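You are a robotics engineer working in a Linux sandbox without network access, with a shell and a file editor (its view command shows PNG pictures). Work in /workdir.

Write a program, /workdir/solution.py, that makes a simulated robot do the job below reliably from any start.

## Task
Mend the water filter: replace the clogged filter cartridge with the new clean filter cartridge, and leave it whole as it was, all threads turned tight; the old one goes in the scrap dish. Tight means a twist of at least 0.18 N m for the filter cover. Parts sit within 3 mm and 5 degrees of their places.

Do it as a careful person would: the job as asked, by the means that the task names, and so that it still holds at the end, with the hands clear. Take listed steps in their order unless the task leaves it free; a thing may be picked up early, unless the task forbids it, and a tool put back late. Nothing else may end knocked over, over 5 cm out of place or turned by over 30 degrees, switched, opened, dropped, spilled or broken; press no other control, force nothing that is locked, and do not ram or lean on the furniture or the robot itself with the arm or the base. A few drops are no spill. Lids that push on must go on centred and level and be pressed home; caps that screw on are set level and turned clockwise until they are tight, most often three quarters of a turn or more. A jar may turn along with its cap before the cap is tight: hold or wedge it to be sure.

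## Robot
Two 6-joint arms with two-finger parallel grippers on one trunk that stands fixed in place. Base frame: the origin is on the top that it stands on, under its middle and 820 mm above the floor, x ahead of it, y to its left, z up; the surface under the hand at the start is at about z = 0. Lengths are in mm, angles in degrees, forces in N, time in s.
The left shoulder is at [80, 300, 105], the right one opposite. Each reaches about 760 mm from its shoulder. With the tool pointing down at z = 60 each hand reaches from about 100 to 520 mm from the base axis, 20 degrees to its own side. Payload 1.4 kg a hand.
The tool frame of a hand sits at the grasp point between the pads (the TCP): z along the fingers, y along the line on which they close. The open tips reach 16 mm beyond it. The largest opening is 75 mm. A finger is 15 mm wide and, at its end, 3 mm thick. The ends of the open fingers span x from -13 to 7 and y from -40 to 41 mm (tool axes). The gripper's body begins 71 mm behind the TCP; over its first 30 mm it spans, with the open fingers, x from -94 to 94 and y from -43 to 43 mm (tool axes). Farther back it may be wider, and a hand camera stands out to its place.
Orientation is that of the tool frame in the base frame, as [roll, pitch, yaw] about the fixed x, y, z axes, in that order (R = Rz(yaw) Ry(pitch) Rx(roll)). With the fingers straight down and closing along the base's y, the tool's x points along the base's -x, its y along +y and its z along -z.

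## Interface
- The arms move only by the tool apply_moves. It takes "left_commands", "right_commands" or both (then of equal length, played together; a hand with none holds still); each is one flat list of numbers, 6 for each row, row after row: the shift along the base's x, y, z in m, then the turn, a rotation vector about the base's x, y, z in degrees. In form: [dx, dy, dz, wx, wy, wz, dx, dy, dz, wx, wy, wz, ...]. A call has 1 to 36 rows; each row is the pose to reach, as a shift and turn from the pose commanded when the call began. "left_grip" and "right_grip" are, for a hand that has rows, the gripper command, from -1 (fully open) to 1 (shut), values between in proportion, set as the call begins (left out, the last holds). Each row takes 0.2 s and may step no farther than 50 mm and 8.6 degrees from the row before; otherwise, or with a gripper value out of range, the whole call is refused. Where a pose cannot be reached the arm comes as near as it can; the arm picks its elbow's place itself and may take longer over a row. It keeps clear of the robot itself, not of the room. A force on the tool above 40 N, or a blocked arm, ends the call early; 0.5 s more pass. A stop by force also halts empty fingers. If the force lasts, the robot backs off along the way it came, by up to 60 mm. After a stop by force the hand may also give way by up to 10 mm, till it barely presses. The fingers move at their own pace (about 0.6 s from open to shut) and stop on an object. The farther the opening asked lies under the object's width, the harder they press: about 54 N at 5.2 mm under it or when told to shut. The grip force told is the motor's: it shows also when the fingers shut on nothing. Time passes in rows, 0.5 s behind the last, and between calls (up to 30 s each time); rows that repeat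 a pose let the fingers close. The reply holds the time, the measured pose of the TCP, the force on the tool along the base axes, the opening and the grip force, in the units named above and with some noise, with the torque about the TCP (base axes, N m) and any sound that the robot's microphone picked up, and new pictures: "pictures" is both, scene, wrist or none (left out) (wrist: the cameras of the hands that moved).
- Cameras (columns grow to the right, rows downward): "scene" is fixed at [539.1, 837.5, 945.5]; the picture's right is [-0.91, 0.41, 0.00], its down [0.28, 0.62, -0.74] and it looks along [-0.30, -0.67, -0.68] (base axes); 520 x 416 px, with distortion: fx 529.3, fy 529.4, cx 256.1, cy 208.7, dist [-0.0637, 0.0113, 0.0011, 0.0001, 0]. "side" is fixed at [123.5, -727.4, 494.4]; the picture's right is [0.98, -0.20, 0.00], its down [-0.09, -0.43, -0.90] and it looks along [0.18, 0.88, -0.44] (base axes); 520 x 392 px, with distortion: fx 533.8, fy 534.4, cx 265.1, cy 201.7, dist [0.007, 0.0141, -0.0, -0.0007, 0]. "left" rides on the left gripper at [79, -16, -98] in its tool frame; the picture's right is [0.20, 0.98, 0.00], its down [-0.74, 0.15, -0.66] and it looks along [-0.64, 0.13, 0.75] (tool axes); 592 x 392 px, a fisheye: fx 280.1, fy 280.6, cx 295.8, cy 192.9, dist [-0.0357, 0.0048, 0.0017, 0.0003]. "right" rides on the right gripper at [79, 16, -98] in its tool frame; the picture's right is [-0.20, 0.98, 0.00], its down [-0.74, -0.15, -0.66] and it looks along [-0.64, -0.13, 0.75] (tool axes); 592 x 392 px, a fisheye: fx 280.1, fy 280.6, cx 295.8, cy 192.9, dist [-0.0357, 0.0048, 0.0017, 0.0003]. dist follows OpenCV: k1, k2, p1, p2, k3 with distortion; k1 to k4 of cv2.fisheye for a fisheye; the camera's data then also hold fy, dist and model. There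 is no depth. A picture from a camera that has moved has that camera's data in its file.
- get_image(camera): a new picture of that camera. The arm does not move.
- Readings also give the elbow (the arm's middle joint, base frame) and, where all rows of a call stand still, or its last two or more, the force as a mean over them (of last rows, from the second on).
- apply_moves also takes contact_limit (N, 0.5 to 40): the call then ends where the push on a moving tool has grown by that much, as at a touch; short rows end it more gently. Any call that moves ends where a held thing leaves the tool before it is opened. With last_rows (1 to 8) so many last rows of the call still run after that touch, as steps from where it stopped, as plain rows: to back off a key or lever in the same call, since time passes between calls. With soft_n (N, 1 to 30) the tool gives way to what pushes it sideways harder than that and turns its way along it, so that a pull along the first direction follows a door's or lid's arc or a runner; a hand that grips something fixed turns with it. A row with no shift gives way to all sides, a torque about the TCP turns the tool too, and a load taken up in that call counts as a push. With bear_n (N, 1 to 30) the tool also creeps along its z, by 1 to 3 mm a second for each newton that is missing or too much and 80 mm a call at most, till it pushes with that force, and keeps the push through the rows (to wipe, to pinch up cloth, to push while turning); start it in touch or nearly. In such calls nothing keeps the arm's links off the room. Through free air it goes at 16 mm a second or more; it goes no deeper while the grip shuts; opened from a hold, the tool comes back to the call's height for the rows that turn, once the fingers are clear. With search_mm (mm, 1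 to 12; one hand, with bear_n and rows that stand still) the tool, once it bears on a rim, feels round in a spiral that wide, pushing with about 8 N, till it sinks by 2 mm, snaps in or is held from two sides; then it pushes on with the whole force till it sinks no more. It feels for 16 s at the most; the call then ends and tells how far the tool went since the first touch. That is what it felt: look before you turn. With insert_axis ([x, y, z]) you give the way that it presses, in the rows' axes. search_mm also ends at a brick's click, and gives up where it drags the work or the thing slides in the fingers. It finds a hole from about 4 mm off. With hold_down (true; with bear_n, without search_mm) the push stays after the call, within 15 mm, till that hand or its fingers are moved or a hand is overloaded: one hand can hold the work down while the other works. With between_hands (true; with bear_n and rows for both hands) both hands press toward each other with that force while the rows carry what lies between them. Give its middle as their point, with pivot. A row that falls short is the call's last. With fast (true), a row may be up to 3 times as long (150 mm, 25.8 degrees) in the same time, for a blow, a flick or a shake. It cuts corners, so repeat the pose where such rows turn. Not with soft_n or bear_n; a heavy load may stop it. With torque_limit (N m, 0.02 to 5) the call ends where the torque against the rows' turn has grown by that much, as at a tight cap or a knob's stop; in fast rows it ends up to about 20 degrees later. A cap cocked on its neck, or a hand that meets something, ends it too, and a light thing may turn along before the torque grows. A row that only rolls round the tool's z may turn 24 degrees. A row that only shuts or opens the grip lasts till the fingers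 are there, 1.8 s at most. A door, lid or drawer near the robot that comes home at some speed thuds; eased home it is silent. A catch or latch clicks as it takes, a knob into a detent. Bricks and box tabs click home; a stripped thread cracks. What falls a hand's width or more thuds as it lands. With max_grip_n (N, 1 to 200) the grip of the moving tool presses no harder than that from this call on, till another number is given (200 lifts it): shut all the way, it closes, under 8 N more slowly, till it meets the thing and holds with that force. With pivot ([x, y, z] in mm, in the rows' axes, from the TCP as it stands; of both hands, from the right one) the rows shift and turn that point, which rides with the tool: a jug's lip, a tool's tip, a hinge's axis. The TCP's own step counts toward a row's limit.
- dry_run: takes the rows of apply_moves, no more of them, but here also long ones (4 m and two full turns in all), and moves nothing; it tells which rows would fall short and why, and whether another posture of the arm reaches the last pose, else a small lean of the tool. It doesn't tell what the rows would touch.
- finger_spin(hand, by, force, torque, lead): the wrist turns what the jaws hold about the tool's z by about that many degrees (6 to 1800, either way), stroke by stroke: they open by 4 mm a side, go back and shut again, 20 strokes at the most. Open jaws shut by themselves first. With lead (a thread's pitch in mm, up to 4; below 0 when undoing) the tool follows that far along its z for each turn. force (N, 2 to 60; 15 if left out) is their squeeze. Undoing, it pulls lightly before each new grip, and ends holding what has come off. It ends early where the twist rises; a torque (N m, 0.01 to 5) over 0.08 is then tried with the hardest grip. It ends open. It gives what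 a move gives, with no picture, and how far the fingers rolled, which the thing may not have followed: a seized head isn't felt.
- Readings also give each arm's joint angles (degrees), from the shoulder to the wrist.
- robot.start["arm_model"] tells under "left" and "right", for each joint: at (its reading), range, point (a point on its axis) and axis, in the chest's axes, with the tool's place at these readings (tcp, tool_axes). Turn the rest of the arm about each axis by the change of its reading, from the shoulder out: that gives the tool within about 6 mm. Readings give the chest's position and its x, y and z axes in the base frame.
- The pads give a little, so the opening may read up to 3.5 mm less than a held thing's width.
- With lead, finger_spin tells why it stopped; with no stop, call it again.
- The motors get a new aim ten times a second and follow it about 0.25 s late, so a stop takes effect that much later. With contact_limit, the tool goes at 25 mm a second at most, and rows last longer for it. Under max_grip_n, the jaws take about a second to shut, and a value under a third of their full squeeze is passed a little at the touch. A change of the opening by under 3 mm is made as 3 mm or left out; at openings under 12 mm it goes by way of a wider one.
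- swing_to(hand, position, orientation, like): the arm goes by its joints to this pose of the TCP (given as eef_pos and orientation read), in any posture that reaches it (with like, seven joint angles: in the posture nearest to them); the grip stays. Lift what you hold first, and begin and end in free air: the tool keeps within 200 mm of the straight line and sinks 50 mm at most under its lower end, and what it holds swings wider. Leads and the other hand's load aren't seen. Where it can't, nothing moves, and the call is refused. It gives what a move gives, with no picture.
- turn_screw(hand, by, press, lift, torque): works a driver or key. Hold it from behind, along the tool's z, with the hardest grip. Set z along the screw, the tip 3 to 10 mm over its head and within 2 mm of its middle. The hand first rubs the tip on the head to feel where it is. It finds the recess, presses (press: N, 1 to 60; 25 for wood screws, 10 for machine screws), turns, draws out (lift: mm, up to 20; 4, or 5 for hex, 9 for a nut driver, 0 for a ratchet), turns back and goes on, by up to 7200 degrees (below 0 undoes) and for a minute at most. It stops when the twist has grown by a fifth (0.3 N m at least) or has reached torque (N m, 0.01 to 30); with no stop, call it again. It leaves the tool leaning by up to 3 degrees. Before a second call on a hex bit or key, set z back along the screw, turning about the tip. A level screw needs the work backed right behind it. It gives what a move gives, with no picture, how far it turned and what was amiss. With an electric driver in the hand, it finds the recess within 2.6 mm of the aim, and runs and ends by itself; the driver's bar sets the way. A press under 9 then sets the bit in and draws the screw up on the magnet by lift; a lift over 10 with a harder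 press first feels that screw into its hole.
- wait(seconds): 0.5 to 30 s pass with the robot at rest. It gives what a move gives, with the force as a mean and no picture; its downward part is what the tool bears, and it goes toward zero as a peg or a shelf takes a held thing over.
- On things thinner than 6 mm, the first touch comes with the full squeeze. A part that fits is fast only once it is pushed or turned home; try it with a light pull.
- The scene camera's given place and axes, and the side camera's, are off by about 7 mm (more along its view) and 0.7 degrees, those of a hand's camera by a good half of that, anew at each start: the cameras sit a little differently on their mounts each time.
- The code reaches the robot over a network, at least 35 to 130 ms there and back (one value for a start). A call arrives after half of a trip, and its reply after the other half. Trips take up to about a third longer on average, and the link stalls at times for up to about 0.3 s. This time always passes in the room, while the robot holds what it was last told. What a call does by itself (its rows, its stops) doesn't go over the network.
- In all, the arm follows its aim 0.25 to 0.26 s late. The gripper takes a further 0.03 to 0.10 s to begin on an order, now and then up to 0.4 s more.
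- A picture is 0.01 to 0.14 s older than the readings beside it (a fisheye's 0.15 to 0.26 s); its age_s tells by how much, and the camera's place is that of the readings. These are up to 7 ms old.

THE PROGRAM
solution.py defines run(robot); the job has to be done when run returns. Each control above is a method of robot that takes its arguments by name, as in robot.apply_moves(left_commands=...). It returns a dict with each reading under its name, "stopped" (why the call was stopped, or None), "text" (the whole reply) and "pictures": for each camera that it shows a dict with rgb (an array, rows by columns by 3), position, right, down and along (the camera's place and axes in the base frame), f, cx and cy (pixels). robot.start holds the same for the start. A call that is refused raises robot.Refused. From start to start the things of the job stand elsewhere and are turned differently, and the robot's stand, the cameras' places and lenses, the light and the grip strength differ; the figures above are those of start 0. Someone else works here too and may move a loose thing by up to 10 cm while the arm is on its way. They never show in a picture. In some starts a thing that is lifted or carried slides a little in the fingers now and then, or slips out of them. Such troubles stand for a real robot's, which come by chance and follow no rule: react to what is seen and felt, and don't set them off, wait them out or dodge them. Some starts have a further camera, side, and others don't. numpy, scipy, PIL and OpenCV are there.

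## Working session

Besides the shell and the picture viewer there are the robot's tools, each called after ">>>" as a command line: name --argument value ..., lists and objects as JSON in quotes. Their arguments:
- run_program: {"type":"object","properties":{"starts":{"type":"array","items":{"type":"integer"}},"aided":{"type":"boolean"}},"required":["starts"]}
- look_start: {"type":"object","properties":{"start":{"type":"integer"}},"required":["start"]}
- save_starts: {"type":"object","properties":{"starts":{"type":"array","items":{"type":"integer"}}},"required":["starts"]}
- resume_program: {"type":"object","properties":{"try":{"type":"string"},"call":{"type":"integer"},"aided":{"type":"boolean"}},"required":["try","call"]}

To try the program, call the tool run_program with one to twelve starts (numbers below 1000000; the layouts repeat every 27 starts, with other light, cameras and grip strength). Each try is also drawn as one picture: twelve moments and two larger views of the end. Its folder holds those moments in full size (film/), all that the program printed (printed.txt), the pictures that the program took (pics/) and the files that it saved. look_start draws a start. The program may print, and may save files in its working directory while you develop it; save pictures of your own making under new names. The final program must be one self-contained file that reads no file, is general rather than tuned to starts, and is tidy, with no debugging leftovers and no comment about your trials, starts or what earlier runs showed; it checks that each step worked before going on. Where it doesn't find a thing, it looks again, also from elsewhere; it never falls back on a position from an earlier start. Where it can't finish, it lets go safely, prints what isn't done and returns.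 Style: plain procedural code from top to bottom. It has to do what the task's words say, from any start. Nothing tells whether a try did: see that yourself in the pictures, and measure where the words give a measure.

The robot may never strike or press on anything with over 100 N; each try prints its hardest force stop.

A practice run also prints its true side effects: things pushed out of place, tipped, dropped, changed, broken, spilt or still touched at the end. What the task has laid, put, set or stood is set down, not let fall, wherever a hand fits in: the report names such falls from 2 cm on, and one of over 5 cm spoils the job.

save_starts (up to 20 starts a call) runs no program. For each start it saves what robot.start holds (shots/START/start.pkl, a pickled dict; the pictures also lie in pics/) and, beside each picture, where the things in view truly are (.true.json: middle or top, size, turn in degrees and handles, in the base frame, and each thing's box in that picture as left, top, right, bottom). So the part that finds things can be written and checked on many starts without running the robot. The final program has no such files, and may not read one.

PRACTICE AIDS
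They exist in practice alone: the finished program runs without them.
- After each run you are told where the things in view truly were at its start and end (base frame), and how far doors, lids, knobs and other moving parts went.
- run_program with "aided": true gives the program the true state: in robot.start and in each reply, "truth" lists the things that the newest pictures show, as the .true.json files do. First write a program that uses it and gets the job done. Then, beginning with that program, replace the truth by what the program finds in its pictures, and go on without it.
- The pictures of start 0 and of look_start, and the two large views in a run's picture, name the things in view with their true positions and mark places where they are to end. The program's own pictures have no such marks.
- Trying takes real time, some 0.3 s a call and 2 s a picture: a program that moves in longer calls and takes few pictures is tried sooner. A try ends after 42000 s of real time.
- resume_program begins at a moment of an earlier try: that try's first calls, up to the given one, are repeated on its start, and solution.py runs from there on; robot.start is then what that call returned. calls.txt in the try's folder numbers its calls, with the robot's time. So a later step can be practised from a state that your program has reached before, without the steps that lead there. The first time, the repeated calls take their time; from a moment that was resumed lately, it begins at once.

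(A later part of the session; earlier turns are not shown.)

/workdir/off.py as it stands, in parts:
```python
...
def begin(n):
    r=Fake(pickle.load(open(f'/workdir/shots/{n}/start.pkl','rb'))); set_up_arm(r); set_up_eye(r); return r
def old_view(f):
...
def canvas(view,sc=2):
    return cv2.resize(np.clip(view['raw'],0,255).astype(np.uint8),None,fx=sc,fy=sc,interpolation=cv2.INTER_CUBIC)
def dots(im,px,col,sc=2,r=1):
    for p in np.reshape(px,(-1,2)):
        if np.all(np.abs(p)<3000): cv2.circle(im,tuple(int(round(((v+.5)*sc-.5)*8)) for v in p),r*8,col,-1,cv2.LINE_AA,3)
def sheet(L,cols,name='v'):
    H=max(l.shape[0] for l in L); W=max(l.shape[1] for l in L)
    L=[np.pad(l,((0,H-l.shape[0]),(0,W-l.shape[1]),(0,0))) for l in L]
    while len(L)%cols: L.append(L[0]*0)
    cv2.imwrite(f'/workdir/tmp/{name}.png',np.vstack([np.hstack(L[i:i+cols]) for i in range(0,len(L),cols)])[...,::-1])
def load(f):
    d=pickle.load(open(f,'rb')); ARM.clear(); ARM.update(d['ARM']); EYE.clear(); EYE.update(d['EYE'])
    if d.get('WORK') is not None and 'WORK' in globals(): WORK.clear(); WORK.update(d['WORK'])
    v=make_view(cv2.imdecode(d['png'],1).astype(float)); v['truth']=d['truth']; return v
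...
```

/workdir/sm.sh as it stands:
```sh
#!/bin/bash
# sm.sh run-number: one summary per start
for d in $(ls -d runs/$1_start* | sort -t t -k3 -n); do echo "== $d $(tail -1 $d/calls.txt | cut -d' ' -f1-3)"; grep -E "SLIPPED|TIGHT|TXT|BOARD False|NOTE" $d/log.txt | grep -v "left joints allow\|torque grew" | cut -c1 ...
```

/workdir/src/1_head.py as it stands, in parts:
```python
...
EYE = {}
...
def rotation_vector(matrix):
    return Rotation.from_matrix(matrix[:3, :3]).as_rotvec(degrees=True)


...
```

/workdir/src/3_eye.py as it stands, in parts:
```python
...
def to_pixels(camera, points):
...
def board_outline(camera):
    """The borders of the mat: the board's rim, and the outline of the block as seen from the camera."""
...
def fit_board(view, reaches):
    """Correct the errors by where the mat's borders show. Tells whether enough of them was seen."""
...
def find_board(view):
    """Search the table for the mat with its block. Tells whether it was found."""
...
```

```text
truly, at the start (base frame, mm): clean filter cartridge middle [354.0, -168.0, 50.0], turned -87.0 degrees; filter cover middle [298.0, -63.0, 88.0], turned -87.0 degrees; filter scrap top [239.0, 206.0, 16.0], turned -87.0 degrees; roller heater switch middle [426.0, 292.0, 28.0], turned to -0.0 degrees (shut 0.0, open 50.0); roller heater lid middle [492.0, 371.0, 102.0], turned to -0.0 degrees (shut 0.0, open 95.0); rechargeable cell middle [392.0, -382.0, 8.0], turned -67.0 degrees; roller heater middle [492.0, 371.0, 35.0], turned -87.0 degrees; curling wand switch middle [287.0, -387.0, 44.0], turned to -0.0 degrees (shut 0.0, open 50.0); hair dryer switch middle [317.0, 409.0, 48.0], turned to -0.0 degrees (shut 0.0, open 50.0); curling wand cord middle [546.0, -288.0, 49.0];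 wax heat dial middle [408.0, 141.0, 40.0], turned to 0.0 degrees (shut 0.0, open 140.0); sprung minus contact middle [517.0, -383.0, 24.0], slid to -0.0 (shut 0.0, open 4.0); hair dryer middle [302.0, 375.0, 36.0], turned -87.0 degrees; battery charger middle [530.0, -383.0, 14.0], turned -87.0 degrees; wax warmer middle [496.0, 146.0, 38.0], turned -87.0 degrees; toothbrush charger middle [554.0, -241.0, 17.0], turned -87.0 degrees
truly, at the end (base frame, mm): clean filter cartridge middle [297.0, -64.0, 68.0], turned -65.0 degrees; filter cover middle [298.0, -63.0, 88.0], turned 89.0 degrees; clogged filter cartridge middle [243.0, 206.0, 54.0], turned -48.0 degrees; filter scrap top [239.0, 206.0, 16.0], turned -87.0 degrees; hair dryer switch middle [317.0, 409.0, 48.0], turned to -0.0 degrees (shut 0.0, open 50.0); hair dryer middle [302.0, 375.0, 36.0], turned -87.0 degrees; curling wand switch middle [287.0, -387.0, 44.0], turned to -0.0 degrees (shut 0.0, open 50.0); hot roller middle [321.0, 467.0, 30.0], turned 93.0 degrees; roller heater lid middle [492.0, 371.0, 102.0], turned to -0.0 degrees (shut 0.0, open 95.0); roller heater switch middle [426.0, 292.0, 28.0], turned to -0.0 degrees (shut 0.0, open 50.0); curling wand middle [298.0, -487.0, 18.0], turned -87.0 degrees; rechargeable cell middle [392.0, -382.0, 8.0], turned -67.0 degrees; roller heater middle [492.0, 371.0, 35.0], turned -87.0 degrees; cleaner start button middle [390.0, 561.0, 25.0], slid to -0.0 (shut 0.0, open 3.0); scrap dish middle [239.0, 206.0, 22.0], turned -87.0 degrees; water filter housing middle [298.0, -63.0, 38.0], turned -90.0 degrees
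truly, parts that move: roller heater switch turns from 0 (shut) to 50 (open) degrees: -0 at the start, -0 to -0 on the way, -0 at the end; roller heater lid turns from 0 (shut) to 95 (open) degrees: -0 at the start, -0 to -0 on the way, -0 at the end; curling wand switch turns from 0 (shut) to 50 (open) degrees: -0 at the start, -0 to -0 on the way, -0 at the end; hair dryer switch turns from 0 (shut) to 50 (open) degrees: -0 at the start, -0 to -0 on the way, -0 at the end; wax heat dial turns from 0 (shut) to 140 (open) degrees: 0 at the start, 0 to 0 on the way, 0 at the end; sprung minus contact slides from 0 (shut) to 4 (open) mm: -0 at the start, -0 to -0 on the way, -0 at the end; nail lamp button slides from 0 (shut) to 3 (open) mm: -0 at the start, -0 to -0 on the way, -0 at the end; cleaner start button slides from 0 (shut) to 3 (open) mm: -0 at the start, -0 to -0 on the way, -0 at the end
The gasket slipped out of the fingers.
Done: the new cartridge is in, the cover is tight, and the old cartridge is in the dish.

start 15: the program ran to its end; ended at 852 s after 554 calls; force stops 0; side effects: none; picture: runs/023_start15/film.png
truly, at the start (base frame, mm): clean filter cartridge middle [370.0, -144.0, 50.0], turned -87.0 degrees; filter cover middle [314.0, -39.0, 88.0], turned -87.0 degrees; filter scrap top [257.0, 231.0, 16.0], turned -87.0 degrees; roller heater switch middle [445.0, 316.0, 28.0], turned to -0.0 degrees (shut 0.0, open 50.0); rechargeable cell middle [407.0, -358.0, 8.0], turned -67.0 degrees; curling wand switch middle [302.0, -363.0, 44.0], turned to -0.0 degrees (shut 0.0, open 50.0); wax heat dial middle [426.0, 165.0, 40.0], turned to 0.0 degrees (shut 0.0, open 140.0); roller heater lid middle [511.0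, 394.0, 102.0], turned to -0.0 degrees (shut 0.0, open 95.0); hair dryer switch middle [337.0, 433.0, 48.0], turned to -0.0 degrees (shut 0.0, open 50.0); roller heater middle [511.0, 394.0, 35.0], turned -87.0 degrees; hair dryer middle [321.0, 399.0, 36.0], turned -87.0 degrees; sprung minus contact middle [532.0, -361.0, 24.0], slid to -0.0 (shut 0.0, open 4.0); scrap dish middle [257.0, 231.0, 22.0], turned -87.0 degrees; curling wand cord middle [562.0, -265.0, 49.0]; wax warmer middle [514.0, 169.0, 38.0], turned -87.0 degrees; curling wand middle [312.0, -462.0, 18.0], turned -87.0 degrees
truly, at the end (base frame, mm): clean filter cartridge middle [314.0, -39.0, 68.0], turned -75.0 degrees; filter cover middle [314.0, -39.0, 88.0], turned 78.0 degrees; clogged filter cartridge middle [255.0, 228.0, 54.0], turned -60.0 degrees; filter scrap top [257.0, 231.0, 16.0], turned -87.0 degrees; hair dryer switch middle [337.0, 433.0, 48.0], turned to -0.0 degrees (shut 0.0, open 50.0); hair dryer middle [321.0, 399.0, 36.0], turned -87.0 degrees; curling wand switch middle [302.0, -363.0, 44.0], turned to -0.0 degrees (shut 0.0, open 50.0); hot roller middle [341.0, 490.0, 30.0], turned 93.0 degrees; roller heater lid middle [511.0, 394.0, 102.0], turned to -0.0 degrees (shut 0.0, open 95.0); curling wand middle [312.0, -462.0, 18.0], turned -87.0 degrees; roller heater switch middle [445.0, 316.0, 28.0], turned to -0.0 degrees (shut 0.0, open 50.0); scrap dish middle [257.0, 231.0, 22.0], turned -87.0 degrees; rechargeable cell middle [407.0, -358.0, 8.0], turned -67.0 degrees; roller heater middle [511.0, 394.0, 35.0], turned -87.0 degrees; cleaner start button middle [410.0, 584.0, 25.0], slid to -0.0 (shut 0.0, open 3.0); wax heat dial middle [426.0, 165.0, 40.0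], turned to 0.0 degrees (shut 0.0, open 140.0)
truly, parts that move: roller heater switch turns from 0 (shut) to 50 (open) degrees: -0 at the start, -0 to -0 on the way, -0 at the end; curling wand switch turns from 0 (shut) to 50 (open) degrees: -0 at the start, -0 to -0 on the way, -0 at the end; wax heat dial turns from 0 (shut) to 140 (open) degrees: 0 at the start, 0 to 0 on the way, 0 at the end; roller heater lid turns from 0 (shut) to 95 (open) degrees: -0 at the start, -0 to -0 on the way, -0 at the end; hair dryer switch turns from 0 (shut) to 50 (open) degrees: -0 at the start, -0 to -0 on the way, -0 at the end; sprung minus contact slides from 0 (shut) to 4 (open) mm: -0 at the start, -0 to -0 on the way, -0 at the end; lavender oil bottle pump slides from 0 (shut) to 14 (open) mm: -0 at the start, -0 to -0 on the way, -0 at the end; cleaner start button slides from 0 (shut) to 3 (open) mm: -0 at the start, -0 to -0 on the way, -0 at the end
Done: the new cartridge is in, the cover is tight, and the old cartridge is in the dish.

start 16: the program ran to its end; ended at 833 s after 536 calls; force stops 0; side effects: none; picture: runs/023_start16/film.png
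truly, at the start (base frame, mm): clean filter cartridge middle [344.0, -207.0, 50.0], turned -96.0 degrees; filter cover middle [306.0, -94.0, 88.0], turned -96.0 degrees; filter scrap top [293.0, 181.0, 16.0], turned -96.0 degrees; hair dryer switch middle [404.0, 368.0, 48.0], turned to -0.0 degrees (shut 0.0, open 50.0); hair dryer middle [383.0, 337.0, 36.0], turned -96.0 degrees; roller heater switch middle [492.0, 235.0, 28.0], turned to -0.0 degrees (shut 0.0, open 50.0); curling wand cord middle [514.0, -358.0, 49.0]; hot roller middle [418.0, 424.0, 30.0], turned 84.0 degrees; toothbrush charger middle [529.0, -312.0, 17.0], turned -96.0 degrees; roller heater lid middle [570.0, 302.0, 102.0], turned to -0.0 degrees (shut 0.0, open 95.0); scrap dish middle [293.0, 181.0, 22.0], turned -96.0 degrees; rechargeable cell middle [346.0, -425.0, 8.0], turned -76.0 degrees; roller heater middle [570.0, 302.0, 35.0], turned -96.0 degrees; sprung minus contact middle [469.0, -447.0, 24.0], slid to -0.0 (shut 0.0, open 4.0); battery charger middle [482.0, -448.0, 14.0], turned -96.0 degrees; curling wand switch middle [242.0, -412.0, 44.0], turned to -0.0 degrees (shut 0.0, open 50.0)
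truly, at the end (base frame, mm): clean filter cartridge middle [306.0, -95.0, 68.0], turned -79.0 degrees; filter cover middle [306.0, -94.0, 88.0], turned 80.0 degrees; clogged filter cartridge middle [292.0, 177.0, 54.0], turned -59.0 degrees; filter scrap top [293.0, 181.0, 16.0], turned -96.0 degrees; hair dryer middle [383.0, 337.0, 36.0], turned -96.0 degrees; hair dryer switch middle [404.0, 368.0, 48.0], turned to -0.0 degrees (shut 0.0, open 50.0); curling wand switch middle [242.0, -412.0, 44.0], turned to -0.0 degrees (shut 0.0, open 50.0); hot roller middle [418.0, 424.0, 30.0], turned 84.0 degrees; curling wand middle [236.0, -512.0, 18.0], turned -96.0 degrees; rechargeable cell middle [346.0, -425.0, 8.0], turned -76.0 degrees; water filter housing middle [306.0, -94.0, 38.0], turned -99.0 degrees; scrap dish middle [293.0, 181.0, 22.0], turned -96.0 degrees; cleaner start button middle [501.0, 505.0, 25.0], slid to -0.0 (shut 0.0, open 3.0); roller heater lid middle [570.0, 302.0, 102.0], turned to -0.0 degrees (shut 0.0, open 95.0); roller heater switch middle [492.0, 235.0, 28.0], turned to -0.0 degrees (shut 0.0, open 50.0); curling wand cord middle [514.0, -358.0, 49.0]
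truly, parts that move: hair dryer switch turns from 0 (shut) to 50 (open) degrees: -0 at the start, -0 to -0 on the way, -0 at the end; roller heater switch turns from 0 (shut) to 50 (open) degrees: -0 at the start, -0 to -0 on the way, -0 at the end; roller heater lid turns from 0 (shut) to 95 (open) degrees: -0 at the start, -0 to -0 on the way, -0 at the end; sprung minus contact slides from 0 (shut) to 4 (open) mm: -0 at the start, -0 to -0 on the way, -0 at the end; curling wand switch turns from 0 (shut) to 50 (open) degrees: -0 at the start, -0 to -0 on the way, -0 at the end; cleaner start button slides from 0 (shut) to 3 (open) mm: -0 at the start, -0 to -0 on the way, -0 at the end; ultrasonic cleaner lid turns from 0 (shut) to 100 (open) degrees: -0 at the start, -0 to -0 on the way, -0 at the end; nail lamp button slides from 0 (shut) to 3 (open) mm: -0 at the start, -0 to -0 on the way, -0 at the end
Done: the new cartridge is in, the cover is tight, and the old cartridge is in the dish.

start 17: the program ran to its end; ended at 889 s after 573 calls; force stops 0; side effects: none; picture: runs/023_start17/film.png
truly, at the start (base frame, mm): clean filter cartridge middle [349.0, -206.0, 50.0], turned -94.0 degrees; filter cover middle [307.0, -95.0, 88.0], turned -94.0 degrees; filter scrap top [282.0, 179.0, 16.0], turned -94.0 degrees; hair dryer switch middle [385.0, 371.0, 48.0], turned to -0.0 degrees (shut 0.0, open 50.0); hair dryer middle [366.0, 339.0, 36.0], turned -94.0 degrees; roller heater switch middle [479.0, 242.0, 28.0], turned to -0.0 degrees (shut 0.0, open 50.0); curling wand cord middle [525.0, -349.0, 49.0]; roller heater lid middle [553.0, 312.0, 102.0], turned to -0.0 degrees (shut 0.0, open 95.0); hot roller middle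 [396.0, 427.0, 30.0], turned 86.0 degrees; rechargeable cell middle [360.0, -423.0, 8.0], turned -74.0 degrees; toothbrush charger middle [538.0, -304.0, 17.0], turned -94.0 degrees; roller heater middle [554.0, 312.0, 35.0], turned -94.0 degrees; nail lamp button middle [542.0, -179.0, 109.0], slid to -0.0 (shut 0.0, open 3.0); scrap dish middle [282.0, 179.0, 22.0], turned -94.0 degrees; sprung minus contact middle [484.0, -440.0, 24.0], slid to -0.0 (shut 0.0, open 4.0); curling wand switch middle [255.0, -415.0, 44.0], turned to -0.0 degrees (shut 0.0, open 50.0)
truly, at the end (base frame, mm): clean filter cartridge middle [306.0, -96.0, 68.0], turned -74.0 degrees; filter cover middle [307.0, -95.0, 88.0], turned 72.0 degrees; clogged filter cartridge middle [280.0, 174.0, 54.0], turned -64.0 degrees; filter scrap top [282.0, 179.0, 16.0], turned -94.0 degrees; hair dryer middle [366.0, 339.0, 36.0], turned -94.0 degrees; hair dryer switch middle [385.0, 371.0, 48.0], turned to -0.0 degrees (shut 0.0, open 50.0); hot roller middle [396.0, 427.0, 30.0], turned 86.0 degrees; curling wand switch middle [255.0, -415.0, 44.0], turned to -0.0 degrees (shut 0.0, open 50.0); water filter housing middle [307.0, -95.0, 38.0], turned -97.0 degrees; curling wand middle [254.0, -515.0, 18.0], turned -94.0 degrees; rechargeable cell middle [360.0, -423.0, 8.0], turned -74.0 degrees; cleaner start button middle [476.0, 512.0, 25.0], slid to -0.0 (shut 0.0, open 3.0); roller heater lid middle [553.0, 312.0, 102.0], turned to -0.0 degrees (shut 0.0, open 95.0); scrap dish middle [282.0, 179.0, 22.0], turned -94.0 degrees; roller heater switch middle [479.0, 242.0, 28.0], turned to -0.0 degrees (shut 0.0, open 50.0); roller heater middle [554.0, 312.0, 35.0], turned -94.0 degrees
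truly, parts that move: hair dryer switch turns from 0 (shut) to 50 (open) degrees: -0 at the start, -0 to -0 on the way, -0 at the end; roller heater switch turns from 0 (shut) to 50 (open) degrees: -0 at the start, -0 to -0 on the way, -0 at the end; roller heater lid turns from 0 (shut) to 95 (open) degrees: -0 at the start, -0 to -0 on the way, -0 at the end; nail lamp button slides from 0 (shut) to 3 (open) mm: -0 at the start, -0 to -0 on the way, -0 at the end; sprung minus contact slides from 0 (shut) to 4 (open) mm: -0 at the start, -0 to -0 on the way, -0 at the end; curling wand switch turns from 0 (shut) to 50 (open) degrees: -0 at the start, -0 to -0 on the way, -0 at the end; cleaner start button slides from 0 (shut) to 3 (open) mm: -0 at the start, -0 to -0 on the way, -0 at the end; ultrasonic cleaner lid turns from 0 (shut) to 100 (open) degrees: -0 at the start, -0 to -0 on the way, -0 at the end
Done: the new cartridge is in, the cover is tight, and the old cartridge is in the dish.

start 21: the program ran to its end; ended at 828 s after 511 calls; force stops 0; side effects: none; picture: runs/023_start21/film.png
truly, at the start (base frame, mm): clean filter cartridge middle [340.0, -240.0, 50.0], turned -96.0 degrees; filter cover middle [302.0, -128.0, 88.0], turned -96.0 degrees; filter scrap top [290.0, 148.0, 16.0], turned -96.0 degrees; hair dryer switch middle [402.0, 334.0, 48.0], turned to -0.0 degrees (shut 0.0, open 50.0); hair dryer middle [381.0, 303.0, 36.0], turned -96.0 degrees; hot roller middle [415.0, 390.0, 30.0], turned 84.0 degrees; nail lamp button middle [533.0, -222.0, 109.0], slid to -0.0 (shut 0.0, open 3.0); roller heater switch middle [489.0, 201.0, 28.0], turned to -0.0 degrees (shut 0.0, open 50.0); curling wand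 cord middle [509.0, -392.0, 49.0]; roller heater lid middle [567.0, 267.0, 102.0], turned to -0.0 degrees (shut 0.0, open 95.0); toothbrush charger middle [524.0, -347.0, 17.0], turned -96.0 degrees; roller heater middle [568.0, 267.0, 35.0], turned -96.0 degrees; scrap dish middle [290.0, 148.0, 22.0], turned -96.0 degrees; nail lamp middle [519.0, -165.0, 53.0], turned -96.0 degrees; rechargeable cell middle [341.0, -458.0, 8.0], turned -76.0 degrees; water filter housing middle [302.0, -128.0, 38.0], turned -96.0 degrees
truly, at the end (base frame, mm): clean filter cartridge middle [301.0, -128.0, 68.0], turned -73.0 degrees; filter cover middle [302.0, -128.0, 88.0], turned 51.0 degrees; clogged filter cartridge middle [289.0, 147.0, 54.0], turned -55.0 degrees; filter scrap top [290.0, 148.0, 16.0], turned -96.0 degrees; hair dryer middle [381.0, 303.0, 36.0], turned -96.0 degrees; hair dryer switch middle [402.0, 334.0, 48.0], turned to -0.0 degrees (shut 0.0, open 50.0); hot roller middle [415.0, 390.0, 30.0], turned 84.0 degrees; water filter housing middle [302.0, -128.0, 38.0], turned -99.0 degrees; curling wand switch middle [236.0, -445.0, 44.0], turned to -0.0 degrees (shut 0.0, open 50.0); cleaner start button middle [499.0, 471.0, 25.0], slid to -0.0 (shut 0.0, open 3.0); rechargeable cell middle [341.0, -458.0, 8.0], turned -76.0 degrees; nail lamp button middle [533.0, -222.0, 109.0], slid to -0.0 (shut 0.0, open 3.0); water filter work board middle [305.0, -55.0, 15.0], turned -96.0 degrees; curling wand middle [230.0, -545.0, 18.0], turned -96.0 degrees; roller heater lid middle [567.0, 267.0, 102.0], turned to -0.0 degrees (shut 0.0, open 95.0); scrap dish middle [290.0, 148.0, 22.0], turned -96.0 degrees
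truly, parts that move: hair dryer switch turns from 0 (shut) to 50 (open) degrees: -0 at the start, -0 to -0 on the way, -0 at the end; nail lamp button slides from 0 (shut) to 3 (open) mm: -0 at the start, -0 to -0 on the way, -0 at the end; roller heater switch turns from 0 (shut) to 50 (open) degrees: -0 at the start, -0 to -0 on the way, -0 at the end; roller heater lid turns from 0 (shut) to 95 (open) degrees: -0 at the start, -0 to -0 on the way, -0 at the end; sprung minus contact slides from 0 (shut) to 4 (open) mm: -0 at the start, -0 to -0 on the way, -0 at the end; curling wand switch turns from 0 (shut) to 50 (open) degrees: -0 at the start, -0 to -0 on the way, -0 at the end; cleaner start button slides from 0 (shut) to 3 (open) mm: -0 at the start, -0 to -0 on the way, -0 at the end; ultrasonic cleaner lid turns from 0 (shut) to 100 (open) degrees: -0 at the start, -0 to -0 on the way, -0 at the end
Done: the new cartridge is in, the cover is tight, and the old cartridge is in the dish.

start 23: the program ran to its end; ended at 31 s after 15 calls; force stops 0; side effects: none; picture: runs/023_start23/film.png
truly, at the start (base frame, mm): clean filter cartridge middle [366.0, -126.0, 50.0], turned -85.0 degrees; filter cover middle [307.0, -22.0, 88.0], turned -85.0 degrees; filter scrap top [240.0, 245.0, 16.0], turned -85.0 degrees; roller heater switch middle [425.0, 337.0, 28.0], turned to -0.0 degrees (shut 0.0, open 50.0); rechargeable cell middle [411.0, -339.0, 8.0], turned -65.0 degrees; curling wand switch middle [306.0, -347.0, 44.0], turned to -0.0 degrees (shut 0.0, open 50.0); wax heat dial middle [411.0, 185.0, 40.0], turned to 0.0 degrees (shut 0.0, open 140.0); roller heater lid middle [487.0, 418.0, 102.0], turned to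 -0.0 degrees (shut 0.0, open 95.0); wax warmer middle [498.0, 193.0, 38.0], turned -85.0 degrees; curling wand middle [320.0, -446.0, 18.0], turned -85.0 degrees; sprung minus contact middle [536.0, -336.0, 24.0], slid to -0.0 (shut 0.0, open 4.0); roller heater middle [488.0, 418.0, 35.0], turned -85.0 degrees; curling wand cord middle [562.0, -240.0, 49.0]; battery charger middle [548.0, -335.0, 14.0], turned -85.0 degrees; hair dryer switch middle [312.0, 450.0, 48.0], turned to -0.0 degrees (shut 0.0, open 50.0); scrap dish middle [240.0, 245.0, 22.0], turned -85.0 degrees
truly, at the end (base frame, mm): clean filter cartridge middle [366.0, -126.0, 50.0], turned -85.0 degrees; filter cover middle [307.0, -22.0, 88.0], turned -85.0 degrees; filter scrap top [240.0, 245.0, 16.0], turned -85.0 degrees; hair dryer switch middle [312.0, 450.0, 48.0], turned to -0.0 degrees (shut 0.0, open 50.0); curling wand switch middle [306.0, -347.0, 44.0], turned to -0.0 degrees (shut 0.0, open 50.0); hair dryer middle [298.0, 416.0, 36.0], turned -85.0 degrees; roller heater lid middle [487.0, 418.0, 102.0], turned to -0.0 degrees (shut 0.0, open 95.0); hot roller middle [314.0, 507.0, 30.0], turned 95.0 degrees; roller heater switch middle [425.0, 337.0, 28.0], turned to -0.0 degrees (shut 0.0, open 50.0); curling wand middle [320.0, -446.0, 18.0], turned -85.0 degrees; rechargeable cell middle [411.0, -339.0, 8.0], turned -65.0 degrees; scrap dish middle [240.0, 245.0, 22.0], turned -85.0 degrees; roller heater middle [488.0, 418.0, 35.0], turned -85.0 degrees; wax heat dial middle [411.0, 185.0, 40.0], turned to 0.0 degrees (shut 0.0, open 140.0); cleaner start button middle [380.0, 604.0, 25.0], slid to -0.0 (shut 0.0, open 3.0); lavender oil bottle pump middle [436.0, -521.0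, 157.0], slid to -0.0 (shut 0.0, open 14.0)
truly, parts that move: roller heater switch turns from 0 (shut) to 50 (open) degrees: -0 at the start, -0 to -0 on the way, -0 at the end; curling wand switch turns from 0 (shut) to 50 (open) degrees: -0 at the start, -0 to -0 on the way, -0 at the end; wax heat dial turns from 0 (shut) to 140 (open) degrees: 0 at the start, 0 to 0 on the way, 0 at the end; roller heater lid turns from 0 (shut) to 95 (open) degrees: -0 at the start, -0 to -0 on the way, -0 at the end; sprung minus contact slides from 0 (shut) to 4 (open) mm: -0 at the start, -0 to -0 on the way, -0 at the end; hair dryer switch turns from 0 (shut) to 50 (open) degrees: -0 at the start, -0 to -0 on the way, -0 at the end; lavender oil bottle pump slides from 0 (shut) to 14 (open) mm: -0 at the start, -0 to -0 on the way, -0 at the end; cleaner start button slides from 0 (shut) to 3 (open) mm: -0 at the start, -0 to -0 on the way, -0 at the end
Stopped: a place is out of the arm's reach. Not done: cover to the mat, gasket to the mat, strainer to the mat, old cartridge to the dish, new cartridge to the filter, strainer to the filter, gasket to the filter, cover screwed on tight.
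```

```bash
cd /workdir && cp -r src tmp/src_023; sed -i 's/grep -v "left joints allow\\|torque grew"/grep -v "left joints allow\\|torque grew\\|^\\[1[0-9] c.*review new"/; s/grep -v "^\$" \$d/grep -v "^$\\|^Done" $d/' sm.sh; ./sm.sh 023 130; cut -c1-230 runs/023_start23/log.txt
```

```text
== runs/023_start5 521 805.9 s
[794 c515] TIGHT [ 0.    0.   49.72]
== runs/023_start8 487 771.8 s
[380 c229] NOTE rests off [-42.96 267.77  14.01] 16.0
[545 c363] NOTE slid gasket [0.17 0.27 1.17] 5.8 0.07 0.22
[760 c481] TIGHT [ 0.    0.   49.81]
== runs/023_start9 498 808.7 s
[460 c284] NOTE seeking strainer -48.225483338904326 129.78563065850355
[464 c287] NOTE seeking strainer -10 -100
[797 c492] TIGHT [ 0.    0.   49.69]
== runs/023_start10 542 842.2 s
[584 c395] NOTE slid gasket [-0.38 -0.28  1.37] 4.8 0.12 0.32
[831 c536] TIGHT [ 0.    0.   49.66]
== runs/023_start11 501 817.4 s
[23 c15] BOARD False (np.int64(79), 269)
[233 c106] BOARD False (np.int64(71), 249)
[248 c118] BOARD False (np.int64(47), 184)
[278 c140] BOARD False (np.int64(66), 266)
[289 c149] BOARD False (np.int64(76), 255)
[398 c233] NOTE rests off [-42.5  266.66  13.69] 16.0
[579 c373] BOARD False (np.int64(54), 253)
[579 c373] NOTE slid gasket [0.24 0.21 0.91] 7.4 0.04 0.29
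[607 c396] BOARD False (np.int64(53), 186)
[633 c415] BOARD False (np.int64(39), 186)
[718 c455] BOARD False (np.int64(51), 241)
[806 c495] TIGHT [ 0.  0. 49.]
== runs/023_start13 505 808.5 s
[797 c499] TIGHT [ 0.    0.   49.72]
== runs/023_start14 488 790.8 s
[291 c156] TXT apply_moves stopped in row 6 (right hand): the held thing left the tool; the commanded pose is now the measured one
[296 c157] SLIPPED gasket [-56.37  73.6   34.3 ] 0.0
[387 c229] NOTE rests off [-37.66 270.65  14.46] 16.0
[779 c482] TIGHT [ 0.    0.   49.81]
The gasket slipped out of the fingers.
== runs/023_start15 554 852.2 s
[534 c354] NOTE slid strainer [ 1.01  0.59 -3.05] 2.8 0.0 0.17
[537 c356] NOTE rests off [-0.46 -0.67 88.02] 90.0
[602 c411] NOTE slid gasket [-0.21  0.01  1.33] 7.2 -0.03 0.27
[840 c548] TIGHT [ 0.    0.   49.77]
== runs/023_start16 536 833.2 s
[394 c239] NOTE rests off [-42.61 268.69  14.32] 16.0
[568 c377] NOTE slid gasket [-0.44 -0.27  2.21] 8.6 0.17 0.34
[571 c379] NOTE rests off [ -1.81  -1.18 100.77] 99.0
[574 c382] NOTE rests off [ -2.02  -1.46 101.23] 99.0
[577 c385] NOTE rests off [ -2.   -1.6 101.3] 99.0
[577 c386] NOTE not in gasket [ -1.93  -1.63 101.44]
[583 c391] NOTE slid gasket [ 0.79  0.26 -2.71] 7.8 0.09 0.42
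[822 c530] TIGHT [ 0.    0.   49.94]
== runs/023_start17 573 889.4 s
[383 c231] NOTE rests off [-43.56 267.56  14.47] 16.0
[660 c449] NOTE not in cover [ 5.51  5.86 67.05]
[879 c567] TIGHT [ 0.    0.   50.09]
== runs/023_start21 511 827.7 s
[254 c124] NOTE rests off [ -28.61 -105.63   13.74] 12.0
[257 c127] NOTE rests off [ -27.83 -106.81   13.73] 12.0
[260 c130] NOTE rests off [ -27.71 -106.74   13.8 ] 12.0
[594 c387] NOTE slid gasket [-0.53 -0.27  1.69] 6.6 0.17 0.4
[817 c505] TIGHT [ 0.    0.   49.72]
== runs/023_start23 15 31.2 s
Stopped: a place is out of the arm's reach. Not done: cover to the mat, gasket to the mat, strainer to the mat, old cartridge to the dish, new cartridge to the filter, strainer to the filter, gasket t
[0 c1] TXT apply_moves left joints allow a turn about the tool's z of: [100.0, -150.0]
[6 c3]   follow 5 free d [-0. -4. -5.  3. -0. -0.] e [-0.03  0.41 -0.41  0.2   0.04  0.07] mm [ 0.9 -0.2 -0.6] lag [0.4  1.25 0.9  0.8  0.8  0.65]
[11 c5]   follow 15 free d [ 28. -41.  35.  -2.   3.   8.] e [-0.16 -0.02  0.1   0.31 -0.09 -0.14] mm [-1.3 -1.1 -0.4] lag [0.42 1.24 0.89 0.76 0.81 0.67]
[11 c6] view 0 by run tool [ 218.7 -211.1  189.6] gap 75.1 clean:[366, -126, 50]t0 cover:[307, -22, 88]t0 scrap dish:[240, 245, 22]t0 housing:[307, -22, 38]t0
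[19 c8]   follow 25 free d [ -1.  57. -65. -16.  -5. -25.] e [ 0.18 -0.02  0.63 -0.64 -0.07  0.18] mm [ 0.1  2.3 -2.3] lag [0.42 1.25 0.96 0.69 0.81 0.69]
[19 c9] view 1 by run tool [200.3 -57.7 197.7] gap 75.1 clean:[366, -126, 50]t0 cover:[307, -22, 88]t0
[24 c13]   follow 5 free d [0. 0. 0. 0. 0. 0.] e [ 0.01  0.02 -0.04  0.01  0.01  0.01] mm [ 0.   0.1 -0. ] lag [0.42 1.25 0.96 0.69 0.81 0.69]
[31 c15]   follow 25 free d [-22. -58.  63.  16.   0.   4.] e [-0.12 -0.15 -0.06  0.    0.01  0.18] mm [-0.1 -0.3  0.7] lag [0.4  1.24 0.97 0.69 0.81 0.71]
```

```bash
cd /workdir && grep -B1 "BOARD False" runs/023_start11/log.txt | grep view | cut -c1-60 | head -4; cat > t16.py <<'EOF'
from off import *
L=[]
for f in sys.argv[1:]:
    v=load(f'runs/{f}.pkl')
    if np.allclose(EYE['board'],np.eye(4)): ok=find_board(v)
    else: ok=fit_board(v,(8,4,2))
    print(f,ok,v.get('score'),v.get('share'),EYE['mat'],EYE['board'][:2,3],rotation_vector(EYE['board']))
    im=canvas(v,1); dots(im,to_pixels(v['camera'],board_outline(v['camera'])[0]),(255,0,255),1); L.append(im)
    L.append((np.dstack([v['wood'],v['open']*0.2,v['mat']])*255).astype(np.uint8))
sheet(L,2)
EOF
python3 t16.py 023_start23/w000 023_start11/w003 023_start11/w014
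```

```text
[23 c15] view 3 by survey tool [-29.9 -12.2 168.5] gap 74.9 
[233 c106] view 14 by find_part tool [ -1.1  -1.6 158.2] gap
[248 c118] view 16 by check_hold tool [  3.8  -1.6 163.6] ga
[278 c140] view 20 by find_part tool [ -1.   -2.  138.2] gap
023_start23/w000 False 0.6390103 (np.int64(0), 344) [115. 138. 138.] [317.09 -16.02] [0. 0. 4.]
023_start11/w003 False None (np.int64(76), 269) [194.19 198.67 188.36] [301.56 -91.36] [ 0.  0. -4.]
023_start11/w014 False None (np.int64(69), 249) [187.15 191.34 182.79] [301.56 -91.36] [ 0.  0. -4.]
```

View /workdir/tmp/v.png

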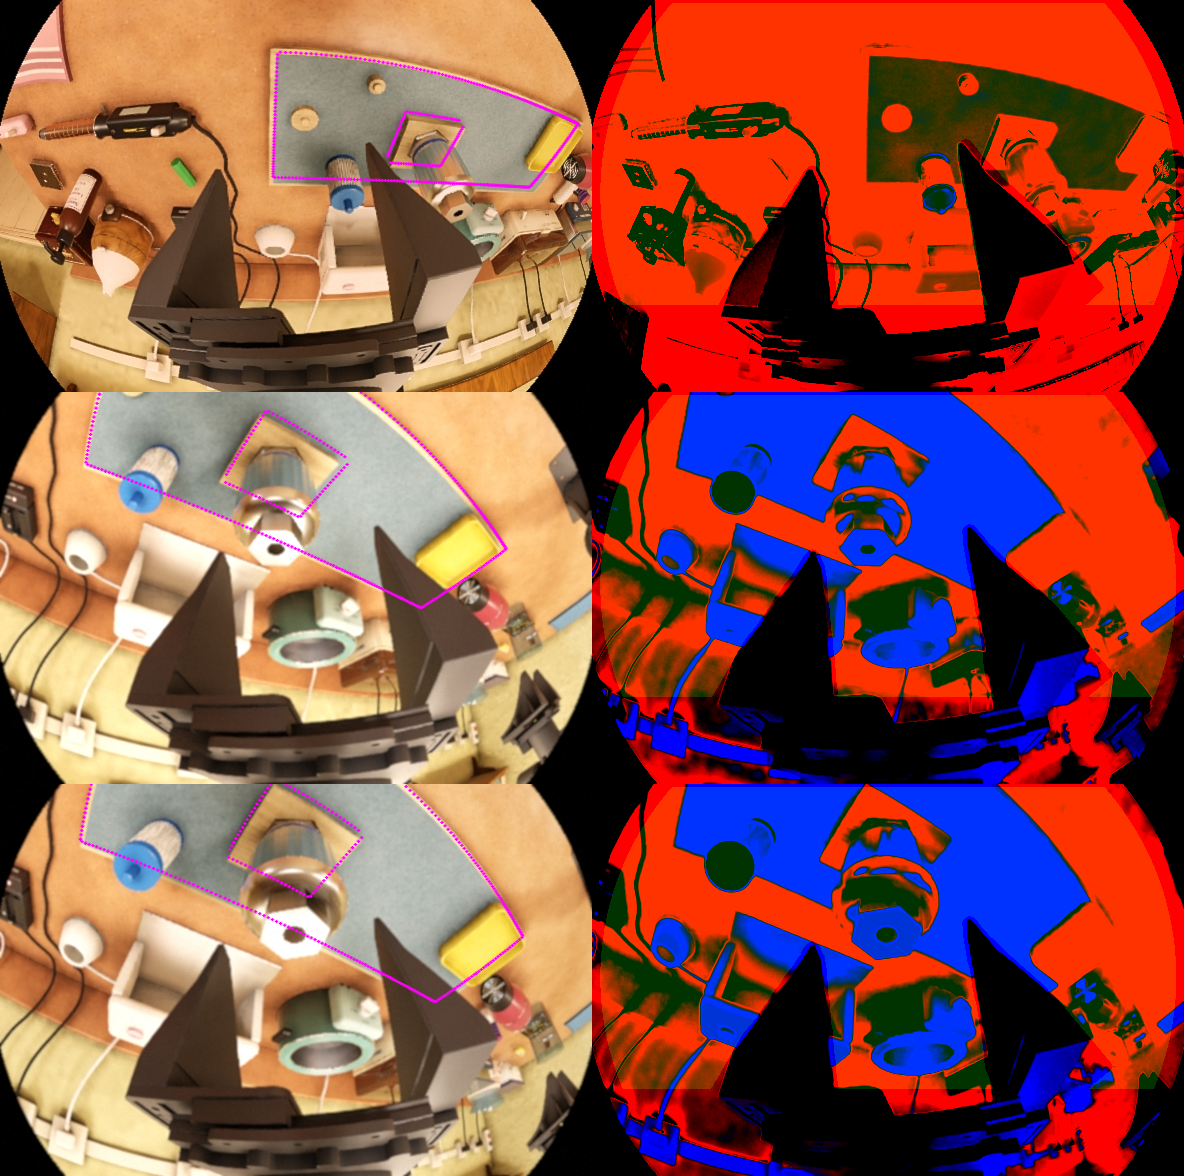

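>>> save_starts --starts '[48,75,102,129,156,183,210,237,264,291,318,345,372,399,426,453,480,507,534,561]'

```text
shots/48: start.pkl, pics/000_scene.true.json, pics/000_right.true.json, pics/000_left.true.json, pics/000_side.true.json
shots/75: start.pkl, pics/000_scene.true.json, pics/000_right.true.json, pics/000_left.true.json, pics/000_side.true.json
shots/102: start.pkl, pics/000_scene.true.json, pics/000_right.true.json, pics/000_left.true.json, pics/000_side.true.json
shots/129: start.pkl, pics/000_scene.true.json, pics/000_right.true.json, pics/000_left.true.json, pics/000_side.true.json
shots/156: start.pkl, pics/000_scene.true.json, pics/000_right.true.json, pics/000_left.true.json, pics/000_side.true.json
shots/183: start.pkl, pics/000_scene.true.json, pics/000_right.true.json, pics/000_left.true.json, pics/000_side.true.json
shots/210: start.pkl, pics/000_scene.true.json, pics/000_right.true.json, pics/000_left.true.json, pics/000_side.true.json
shots/237: start.pkl, pics/000_scene.true.json, pics/000_right.true.json, pics/000_left.true.json, pics/000_side.true.json
shots/264: start.pkl, pics/000_scene.true.json, pics/000_right.true.json, pics/000_left.true.json, pics/000_side.true.json
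shots/291: start.pkl, pics/000_scene.true.json, pics/000_right.true.json, pics/000_left.true.json, pics/000_side.true.json
shots/318: start.pkl, pics/000_scene.true.json, pics/000_right.true.json, pics/000_left.true.json, pics/000_side.true.json
shots/345: start.pkl, pics/000_scene.true.json, pics/000_right.true.json, pics/000_left.true.json, pics/000_side.true.json
shots/372: start.pkl, pics/000_scene.true.json, pics/000_right.true.json, pics/000_left.true.json, pics/000_side.true.json
shots/399: start.pkl, pics/000_scene.true.json, pics/000_right.true.json, pics/000_left.true.json, pics/000_side.true.json
shots/426: start.pkl, pics/000_scene.true.json, pics/000_right.true.json, pics/000_left.true.json, pics/000_side.true.json
shots/453: start.pkl, pics/000_scene.true.json, pics/000_right.true.json, pics/000_left.true.json, pics/000_side.true.json
shots/480: start.pkl, pics/000_scene.true.json, pics/000_right.true.json, pics/000_left.true.json, pics/000_side.true.json
shots/507: start.pkl, pics/000_scene.true.json, pics/000_right.true.json, pics/000_left.true.json, pics/000_side.true.json
shots/534: start.pkl, pics/000_scene.true.json, pics/000_right.true.json, pics/000_left.true.json, pics/000_side.true.json
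shots/561: start.pkl, pics/000_scene.true.json, pics/000_right.true.json, pics/000_left.true.json, pics/000_side.true.json
```

>>> save_starts --starts '[588,615,642,669,696,723,750,777,804,831,858,885,912,939,966,993,1020,1047,1074,1101]'

```text
shots/588: start.pkl, pics/000_scene.true.json, pics/000_right.true.json, pics/000_left.true.json, pics/000_side.true.json
shots/615: start.pkl, pics/000_scene.true.json, pics/000_right.true.json, pics/000_left.true.json, pics/000_side.true.json
shots/642: start.pkl, pics/000_scene.true.json, pics/000_right.true.json, pics/000_left.true.json, pics/000_side.true.json
shots/669: start.pkl, pics/000_scene.true.json, pics/000_right.true.json, pics/000_left.true.json, pics/000_side.true.json
shots/696: start.pkl, pics/000_scene.true.json, pics/000_right.true.json, pics/000_left.true.json, pics/000_side.true.json
shots/723: start.pkl, pics/000_scene.true.json, pics/000_right.true.json, pics/000_left.true.json, pics/000_side.true.json
shots/750: start.pkl, pics/000_scene.true.json, pics/000_right.true.json, pics/000_left.true.json, pics/000_side.true.json
shots/777: start.pkl, pics/000_scene.true.json, pics/000_right.true.json, pics/000_left.true.json, pics/000_side.true.json
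shots/804: start.pkl, pics/000_scene.true.json, pics/000_right.true.json, pics/000_left.true.json, pics/000_side.true.json
shots/831: start.pkl, pics/000_scene.true.json, pics/000_right.true.json, pics/000_left.true.json, pics/000_side.true.json
shots/858: start.pkl, pics/000_scene.true.json, pics/000_right.true.json, pics/000_left.true.json, pics/000_side.true.json
shots/885: start.pkl, pics/000_scene.true.json, pics/000_right.true.json, pics/000_left.true.json, pics/000_side.true.json
shots/912: start.pkl, pics/000_scene.true.json, pics/000_right.true.json, pics/000_left.true.json, pics/000_side.true.json
shots/939: start.pkl, pics/000_scene.true.json, pics/000_right.true.json, pics/000_left.true.json, pics/000_side.true.json
shots/966: start.pkl, pics/000_scene.true.json, pics/000_right.true.json, pics/000_left.true.json, pics/000_side.true.json
shots/993: start.pkl, pics/000_scene.true.json, pics/000_right.true.json, pics/000_left.true.json, pics/000_side.true.json
shots/1020: start.pkl, pics/000_scene.true.json, pics/000_right.true.json, pics/000_left.true.json, pics/000_side.true.json
shots/1047: start.pkl, pics/000_scene.true.json, pics/000_right.true.json, pics/000_left.true.json, pics/000_side.true.json
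shots/1074: start.pkl, pics/000_scene.true.json, pics/000_right.true.json, pics/000_left.true.json, pics/000_side.true.json
shots/1101: start.pkl, pics/000_scene.true.json, pics/000_right.true.json, pics/000_left.true.json, pics/000_side.true.json
```

>>> save_starts --starts '[1128,1155,1182,1209,1236,1263,1290,1317,1344,1371,1398,1425,1452,1479,1506,1533,1560,1587,1614,1641]'

```text
shots/1128: start.pkl, pics/000_scene.true.json, pics/000_right.true.json, pics/000_left.true.json, pics/000_side.true.json
shots/1155: start.pkl, pics/000_scene.true.json, pics/000_right.true.json, pics/000_left.true.json, pics/000_side.true.json
shots/1182: start.pkl, pics/000_scene.true.json, pics/000_right.true.json, pics/000_left.true.json, pics/000_side.true.json
shots/1209: start.pkl, pics/000_scene.true.json, pics/000_right.true.json, pics/000_left.true.json, pics/000_side.true.json
shots/1236: start.pkl, pics/000_scene.true.json, pics/000_right.true.json, pics/000_left.true.json, pics/000_side.true.json
shots/1263: start.pkl, pics/000_scene.true.json, pics/000_right.true.json, pics/000_left.true.json, pics/000_side.true.json
shots/1290: start.pkl, pics/000_scene.true.json, pics/000_right.true.json, pics/000_left.true.json, pics/000_side.true.json
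shots/1317: start.pkl, pics/000_scene.true.json, pics/000_right.true.json, pics/000_left.true.json, pics/000_side.true.json
shots/1344: start.pkl, pics/000_scene.true.json, pics/000_right.true.json, pics/000_left.true.json, pics/000_side.true.json
shots/1371: start.pkl, pics/000_scene.true.json, pics/000_right.true.json, pics/000_left.true.json, pics/000_side.true.json
shots/1398: start.pkl, pics/000_scene.true.json, pics/000_right.true.json, pics/000_left.true.json, pics/000_side.true.json
shots/1425: start.pkl, pics/000_scene.true.json, pics/000_right.true.json, pics/000_left.true.json, pics/000_side.true.json
shots/1452: start.pkl, pics/000_scene.true.json, pics/000_right.true.json, pics/000_left.true.json, pics/000_side.true.json
shots/1479: start.pkl, pics/000_scene.true.json, pics/000_right.true.json, pics/000_left.true.json, pics/000_side.true.json
shots/1506: start.pkl, pics/000_scene.true.json, pics/000_right.true.json, pics/000_left.true.json, pics/000_side.true.json
shots/1533: start.pkl, pics/000_scene.true.json, pics/000_right.true.json, pics/000_left.true.json, pics/000_side.true.json
shots/1560: start.pkl, pics/000_scene.true.json, pics/000_right.true.json, pics/000_left.true.json, pics/000_side.true.json
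shots/1587: start.pkl, pics/000_scene.true.json, pics/000_right.true.json, pics/000_left.true.json, pics/000_side.true.json
shots/1614: start.pkl, pics/000_scene.true.json, pics/000_right.true.json, pics/000_left.true.json, pics/000_side.true.json
shots/1641: start.pkl, pics/000_scene.true.json, pics/000_right.true.json, pics/000_left.true.json, pics/000_side.true.json
```

>>> save_starts --starts '[1668,1695,1722,1749,1776,1803,1830,1857,1884,1911,1938,1965,1992,2019,2046,2073,2100,2127,2154,2181]'

```text
shots/1668: start.pkl, pics/000_scene.true.json, pics/000_right.true.json, pics/000_left.true.json, pics/000_side.true.json
shots/1695: start.pkl, pics/000_scene.true.json, pics/000_right.true.json, pics/000_left.true.json, pics/000_side.true.json
shots/1722: start.pkl, pics/000_scene.true.json, pics/000_right.true.json, pics/000_left.true.json, pics/000_side.true.json
shots/1749: start.pkl, pics/000_scene.true.json, pics/000_right.true.json, pics/000_left.true.json, pics/000_side.true.json
shots/1776: start.pkl, pics/000_scene.true.json, pics/000_right.true.json, pics/000_left.true.json, pics/000_side.true.json
shots/1803: start.pkl, pics/000_scene.true.json, pics/000_right.true.json, pics/000_left.true.json, pics/000_side.true.json
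shots/1830: start.pkl, pics/000_scene.true.json, pics/000_right.true.json, pics/000_left.true.json, pics/000_side.true.json
shots/1857: start.pkl, pics/000_scene.true.json, pics/000_right.true.json, pics/000_left.true.json, pics/000_side.true.json
shots/1884: start.pkl, pics/000_scene.true.json, pics/000_right.true.json, pics/000_left.true.json, pics/000_side.true.json
shots/1911: start.pkl, pics/000_scene.true.json, pics/000_right.true.json, pics/000_left.true.json, pics/000_side.true.json
shots/1938: start.pkl, pics/000_scene.true.json, pics/000_right.true.json, pics/000_left.true.json, pics/000_side.true.json
shots/1965: start.pkl, pics/000_scene.true.json, pics/000_right.true.json, pics/000_left.true.json, pics/000_side.true.json
shots/1992: start.pkl, pics/000_scene.true.json, pics/000_right.true.json, pics/000_left.true.json, pics/000_side.true.json
shots/2019: start.pkl, pics/000_scene.true.json, pics/000_right.true.json, pics/000_left.true.json, pics/000_side.true.json
shots/2046: start.pkl, pics/000_scene.true.json, pics/000_right.true.json, pics/000_left.true.json, pics/000_side.true.json
shots/2073: start.pkl, pics/000_scene.true.json, pics/000_right.true.json, pics/000_left.true.json, pics/000_side.true.json
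shots/2100: start.pkl, pics/000_scene.true.json, pics/000_right.true.json, pics/000_left.true.json, pics/000_side.true.json
shots/2127: start.pkl, pics/000_scene.true.json, pics/000_right.true.json, pics/000_left.true.json, pics/000_side.true.json
shots/2154: start.pkl, pics/000_scene.true.json, pics/000_right.true.json, pics/000_left.true.json, pics/000_side.true.json
shots/2181: start.pkl, pics/000_scene.true.json, pics/000_right.true.json, pics/000_left.true.json, pics/000_side.true.json
```

```bash
cd /workdir && cat > t17.py <<'EOF'
from off import *
R=[]
for d in sorted(glob.glob('shots/*/start.pkl')):
    n=int(d.split('/')[1]); im=pickle.load(open(d,'rb'))['pictures']['right']['rgb']
    a=im[20:200,150:450].astype(float).reshape(-1,3); t=np.median(a,axis=0)
    g=cv2.cvtColor(im,cv2.COLOR_RGB2GRAY).astype(float)[10:300,80:520]
    gr=lambda s:np.hypot(*np.gradient(cv2.GaussianBlur(g,(0,0),s)))
    sharp=np.percentile(gr(0.4),99)/np.percentile(gr(2),99); noise=np.median(np.abs(g-cv2.GaussianBlur(g,(0,0),1.5))[:150,100:350])
    R.append((n,*t,np.log(t[0]/t[2]),np.log(t[0]*t[2]/t[1]**2),sharp,noise))
R=np.array(R); print(len(R)); print(np.percentile(R[:,1:],[0,5,25,50,75,95,100],axis=0))
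for n in (0,2,11,23,9,12): print(R[R[:,0]==n][0])
L=[]
for k,name in ((2,'green'),(4,'warm'),(5,'tint'),(6,'sharp'),(7,'noise')):
    o=R[np.argsort(R[:,k]),0].astype(int); print(name,o[:5],o[-5:])
    for n in (o[0],o[1],o[-2],o[-1]):
        im=cv2.resize(pickle.load(open(f'shots/{n}/start.pkl','rb'))['pictures']['right']['rgb'][:300],None,fx=.6,fy=.6,interpolation=cv2.INTER_AREA); cv2.putText(im,f'{name} {n}',(2,14),0,0.5,(0,255,0),1); L.append(im)
sheet(L,4)
EOF
python3 t17.py
```

```text
107
[[140.    90.    52.     0.58  -0.21   1.68   0.81]
 [157.6  105.5   64.     0.72  -0.17   1.81   0.96]
 [175.   121.    75.     0.77  -0.14   1.98   1.11]
 [187.   132.    82.     0.83  -0.12   2.1    1.29]
 [201.   142.    89.5    0.89  -0.1    2.33   1.53]
 [215.   154.7   98.7    0.95  -0.06   2.57   1.83]
 [231.   172.   118.     1.02  -0.03   2.75   2.01]]
[  0.   211.   154.    96.     0.79  -0.16   1.98   1.11]
[  2.   212.   145.    89.     0.87  -0.11   2.43   1.49]
[ 11.   231.   165.   102.     0.82  -0.14   1.84   1.04]
[ 23.   225.   145.    81.     1.02  -0.14   2.51   1.32]
[  9.   198.   147.    94.     0.74  -0.15   2.19   1.06]
[ 12.   190.   135.    88.     0.77  -0.09   2.65   1.14]
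green [  15 1398   24  426  210] [ 17  14 912  11 777]
warm [ 912  777 1722 1290 1020] [10  8 15  5 23]
tint [  22  264 1317 1938 1290] [ 426  372   48 1992 1695]
sharp [   6  696  750 1209  561] [ 588 1938  831   12   22]
noise [   6 1209 1749   26 1641] [ 237   21 2181 1155   19]
```

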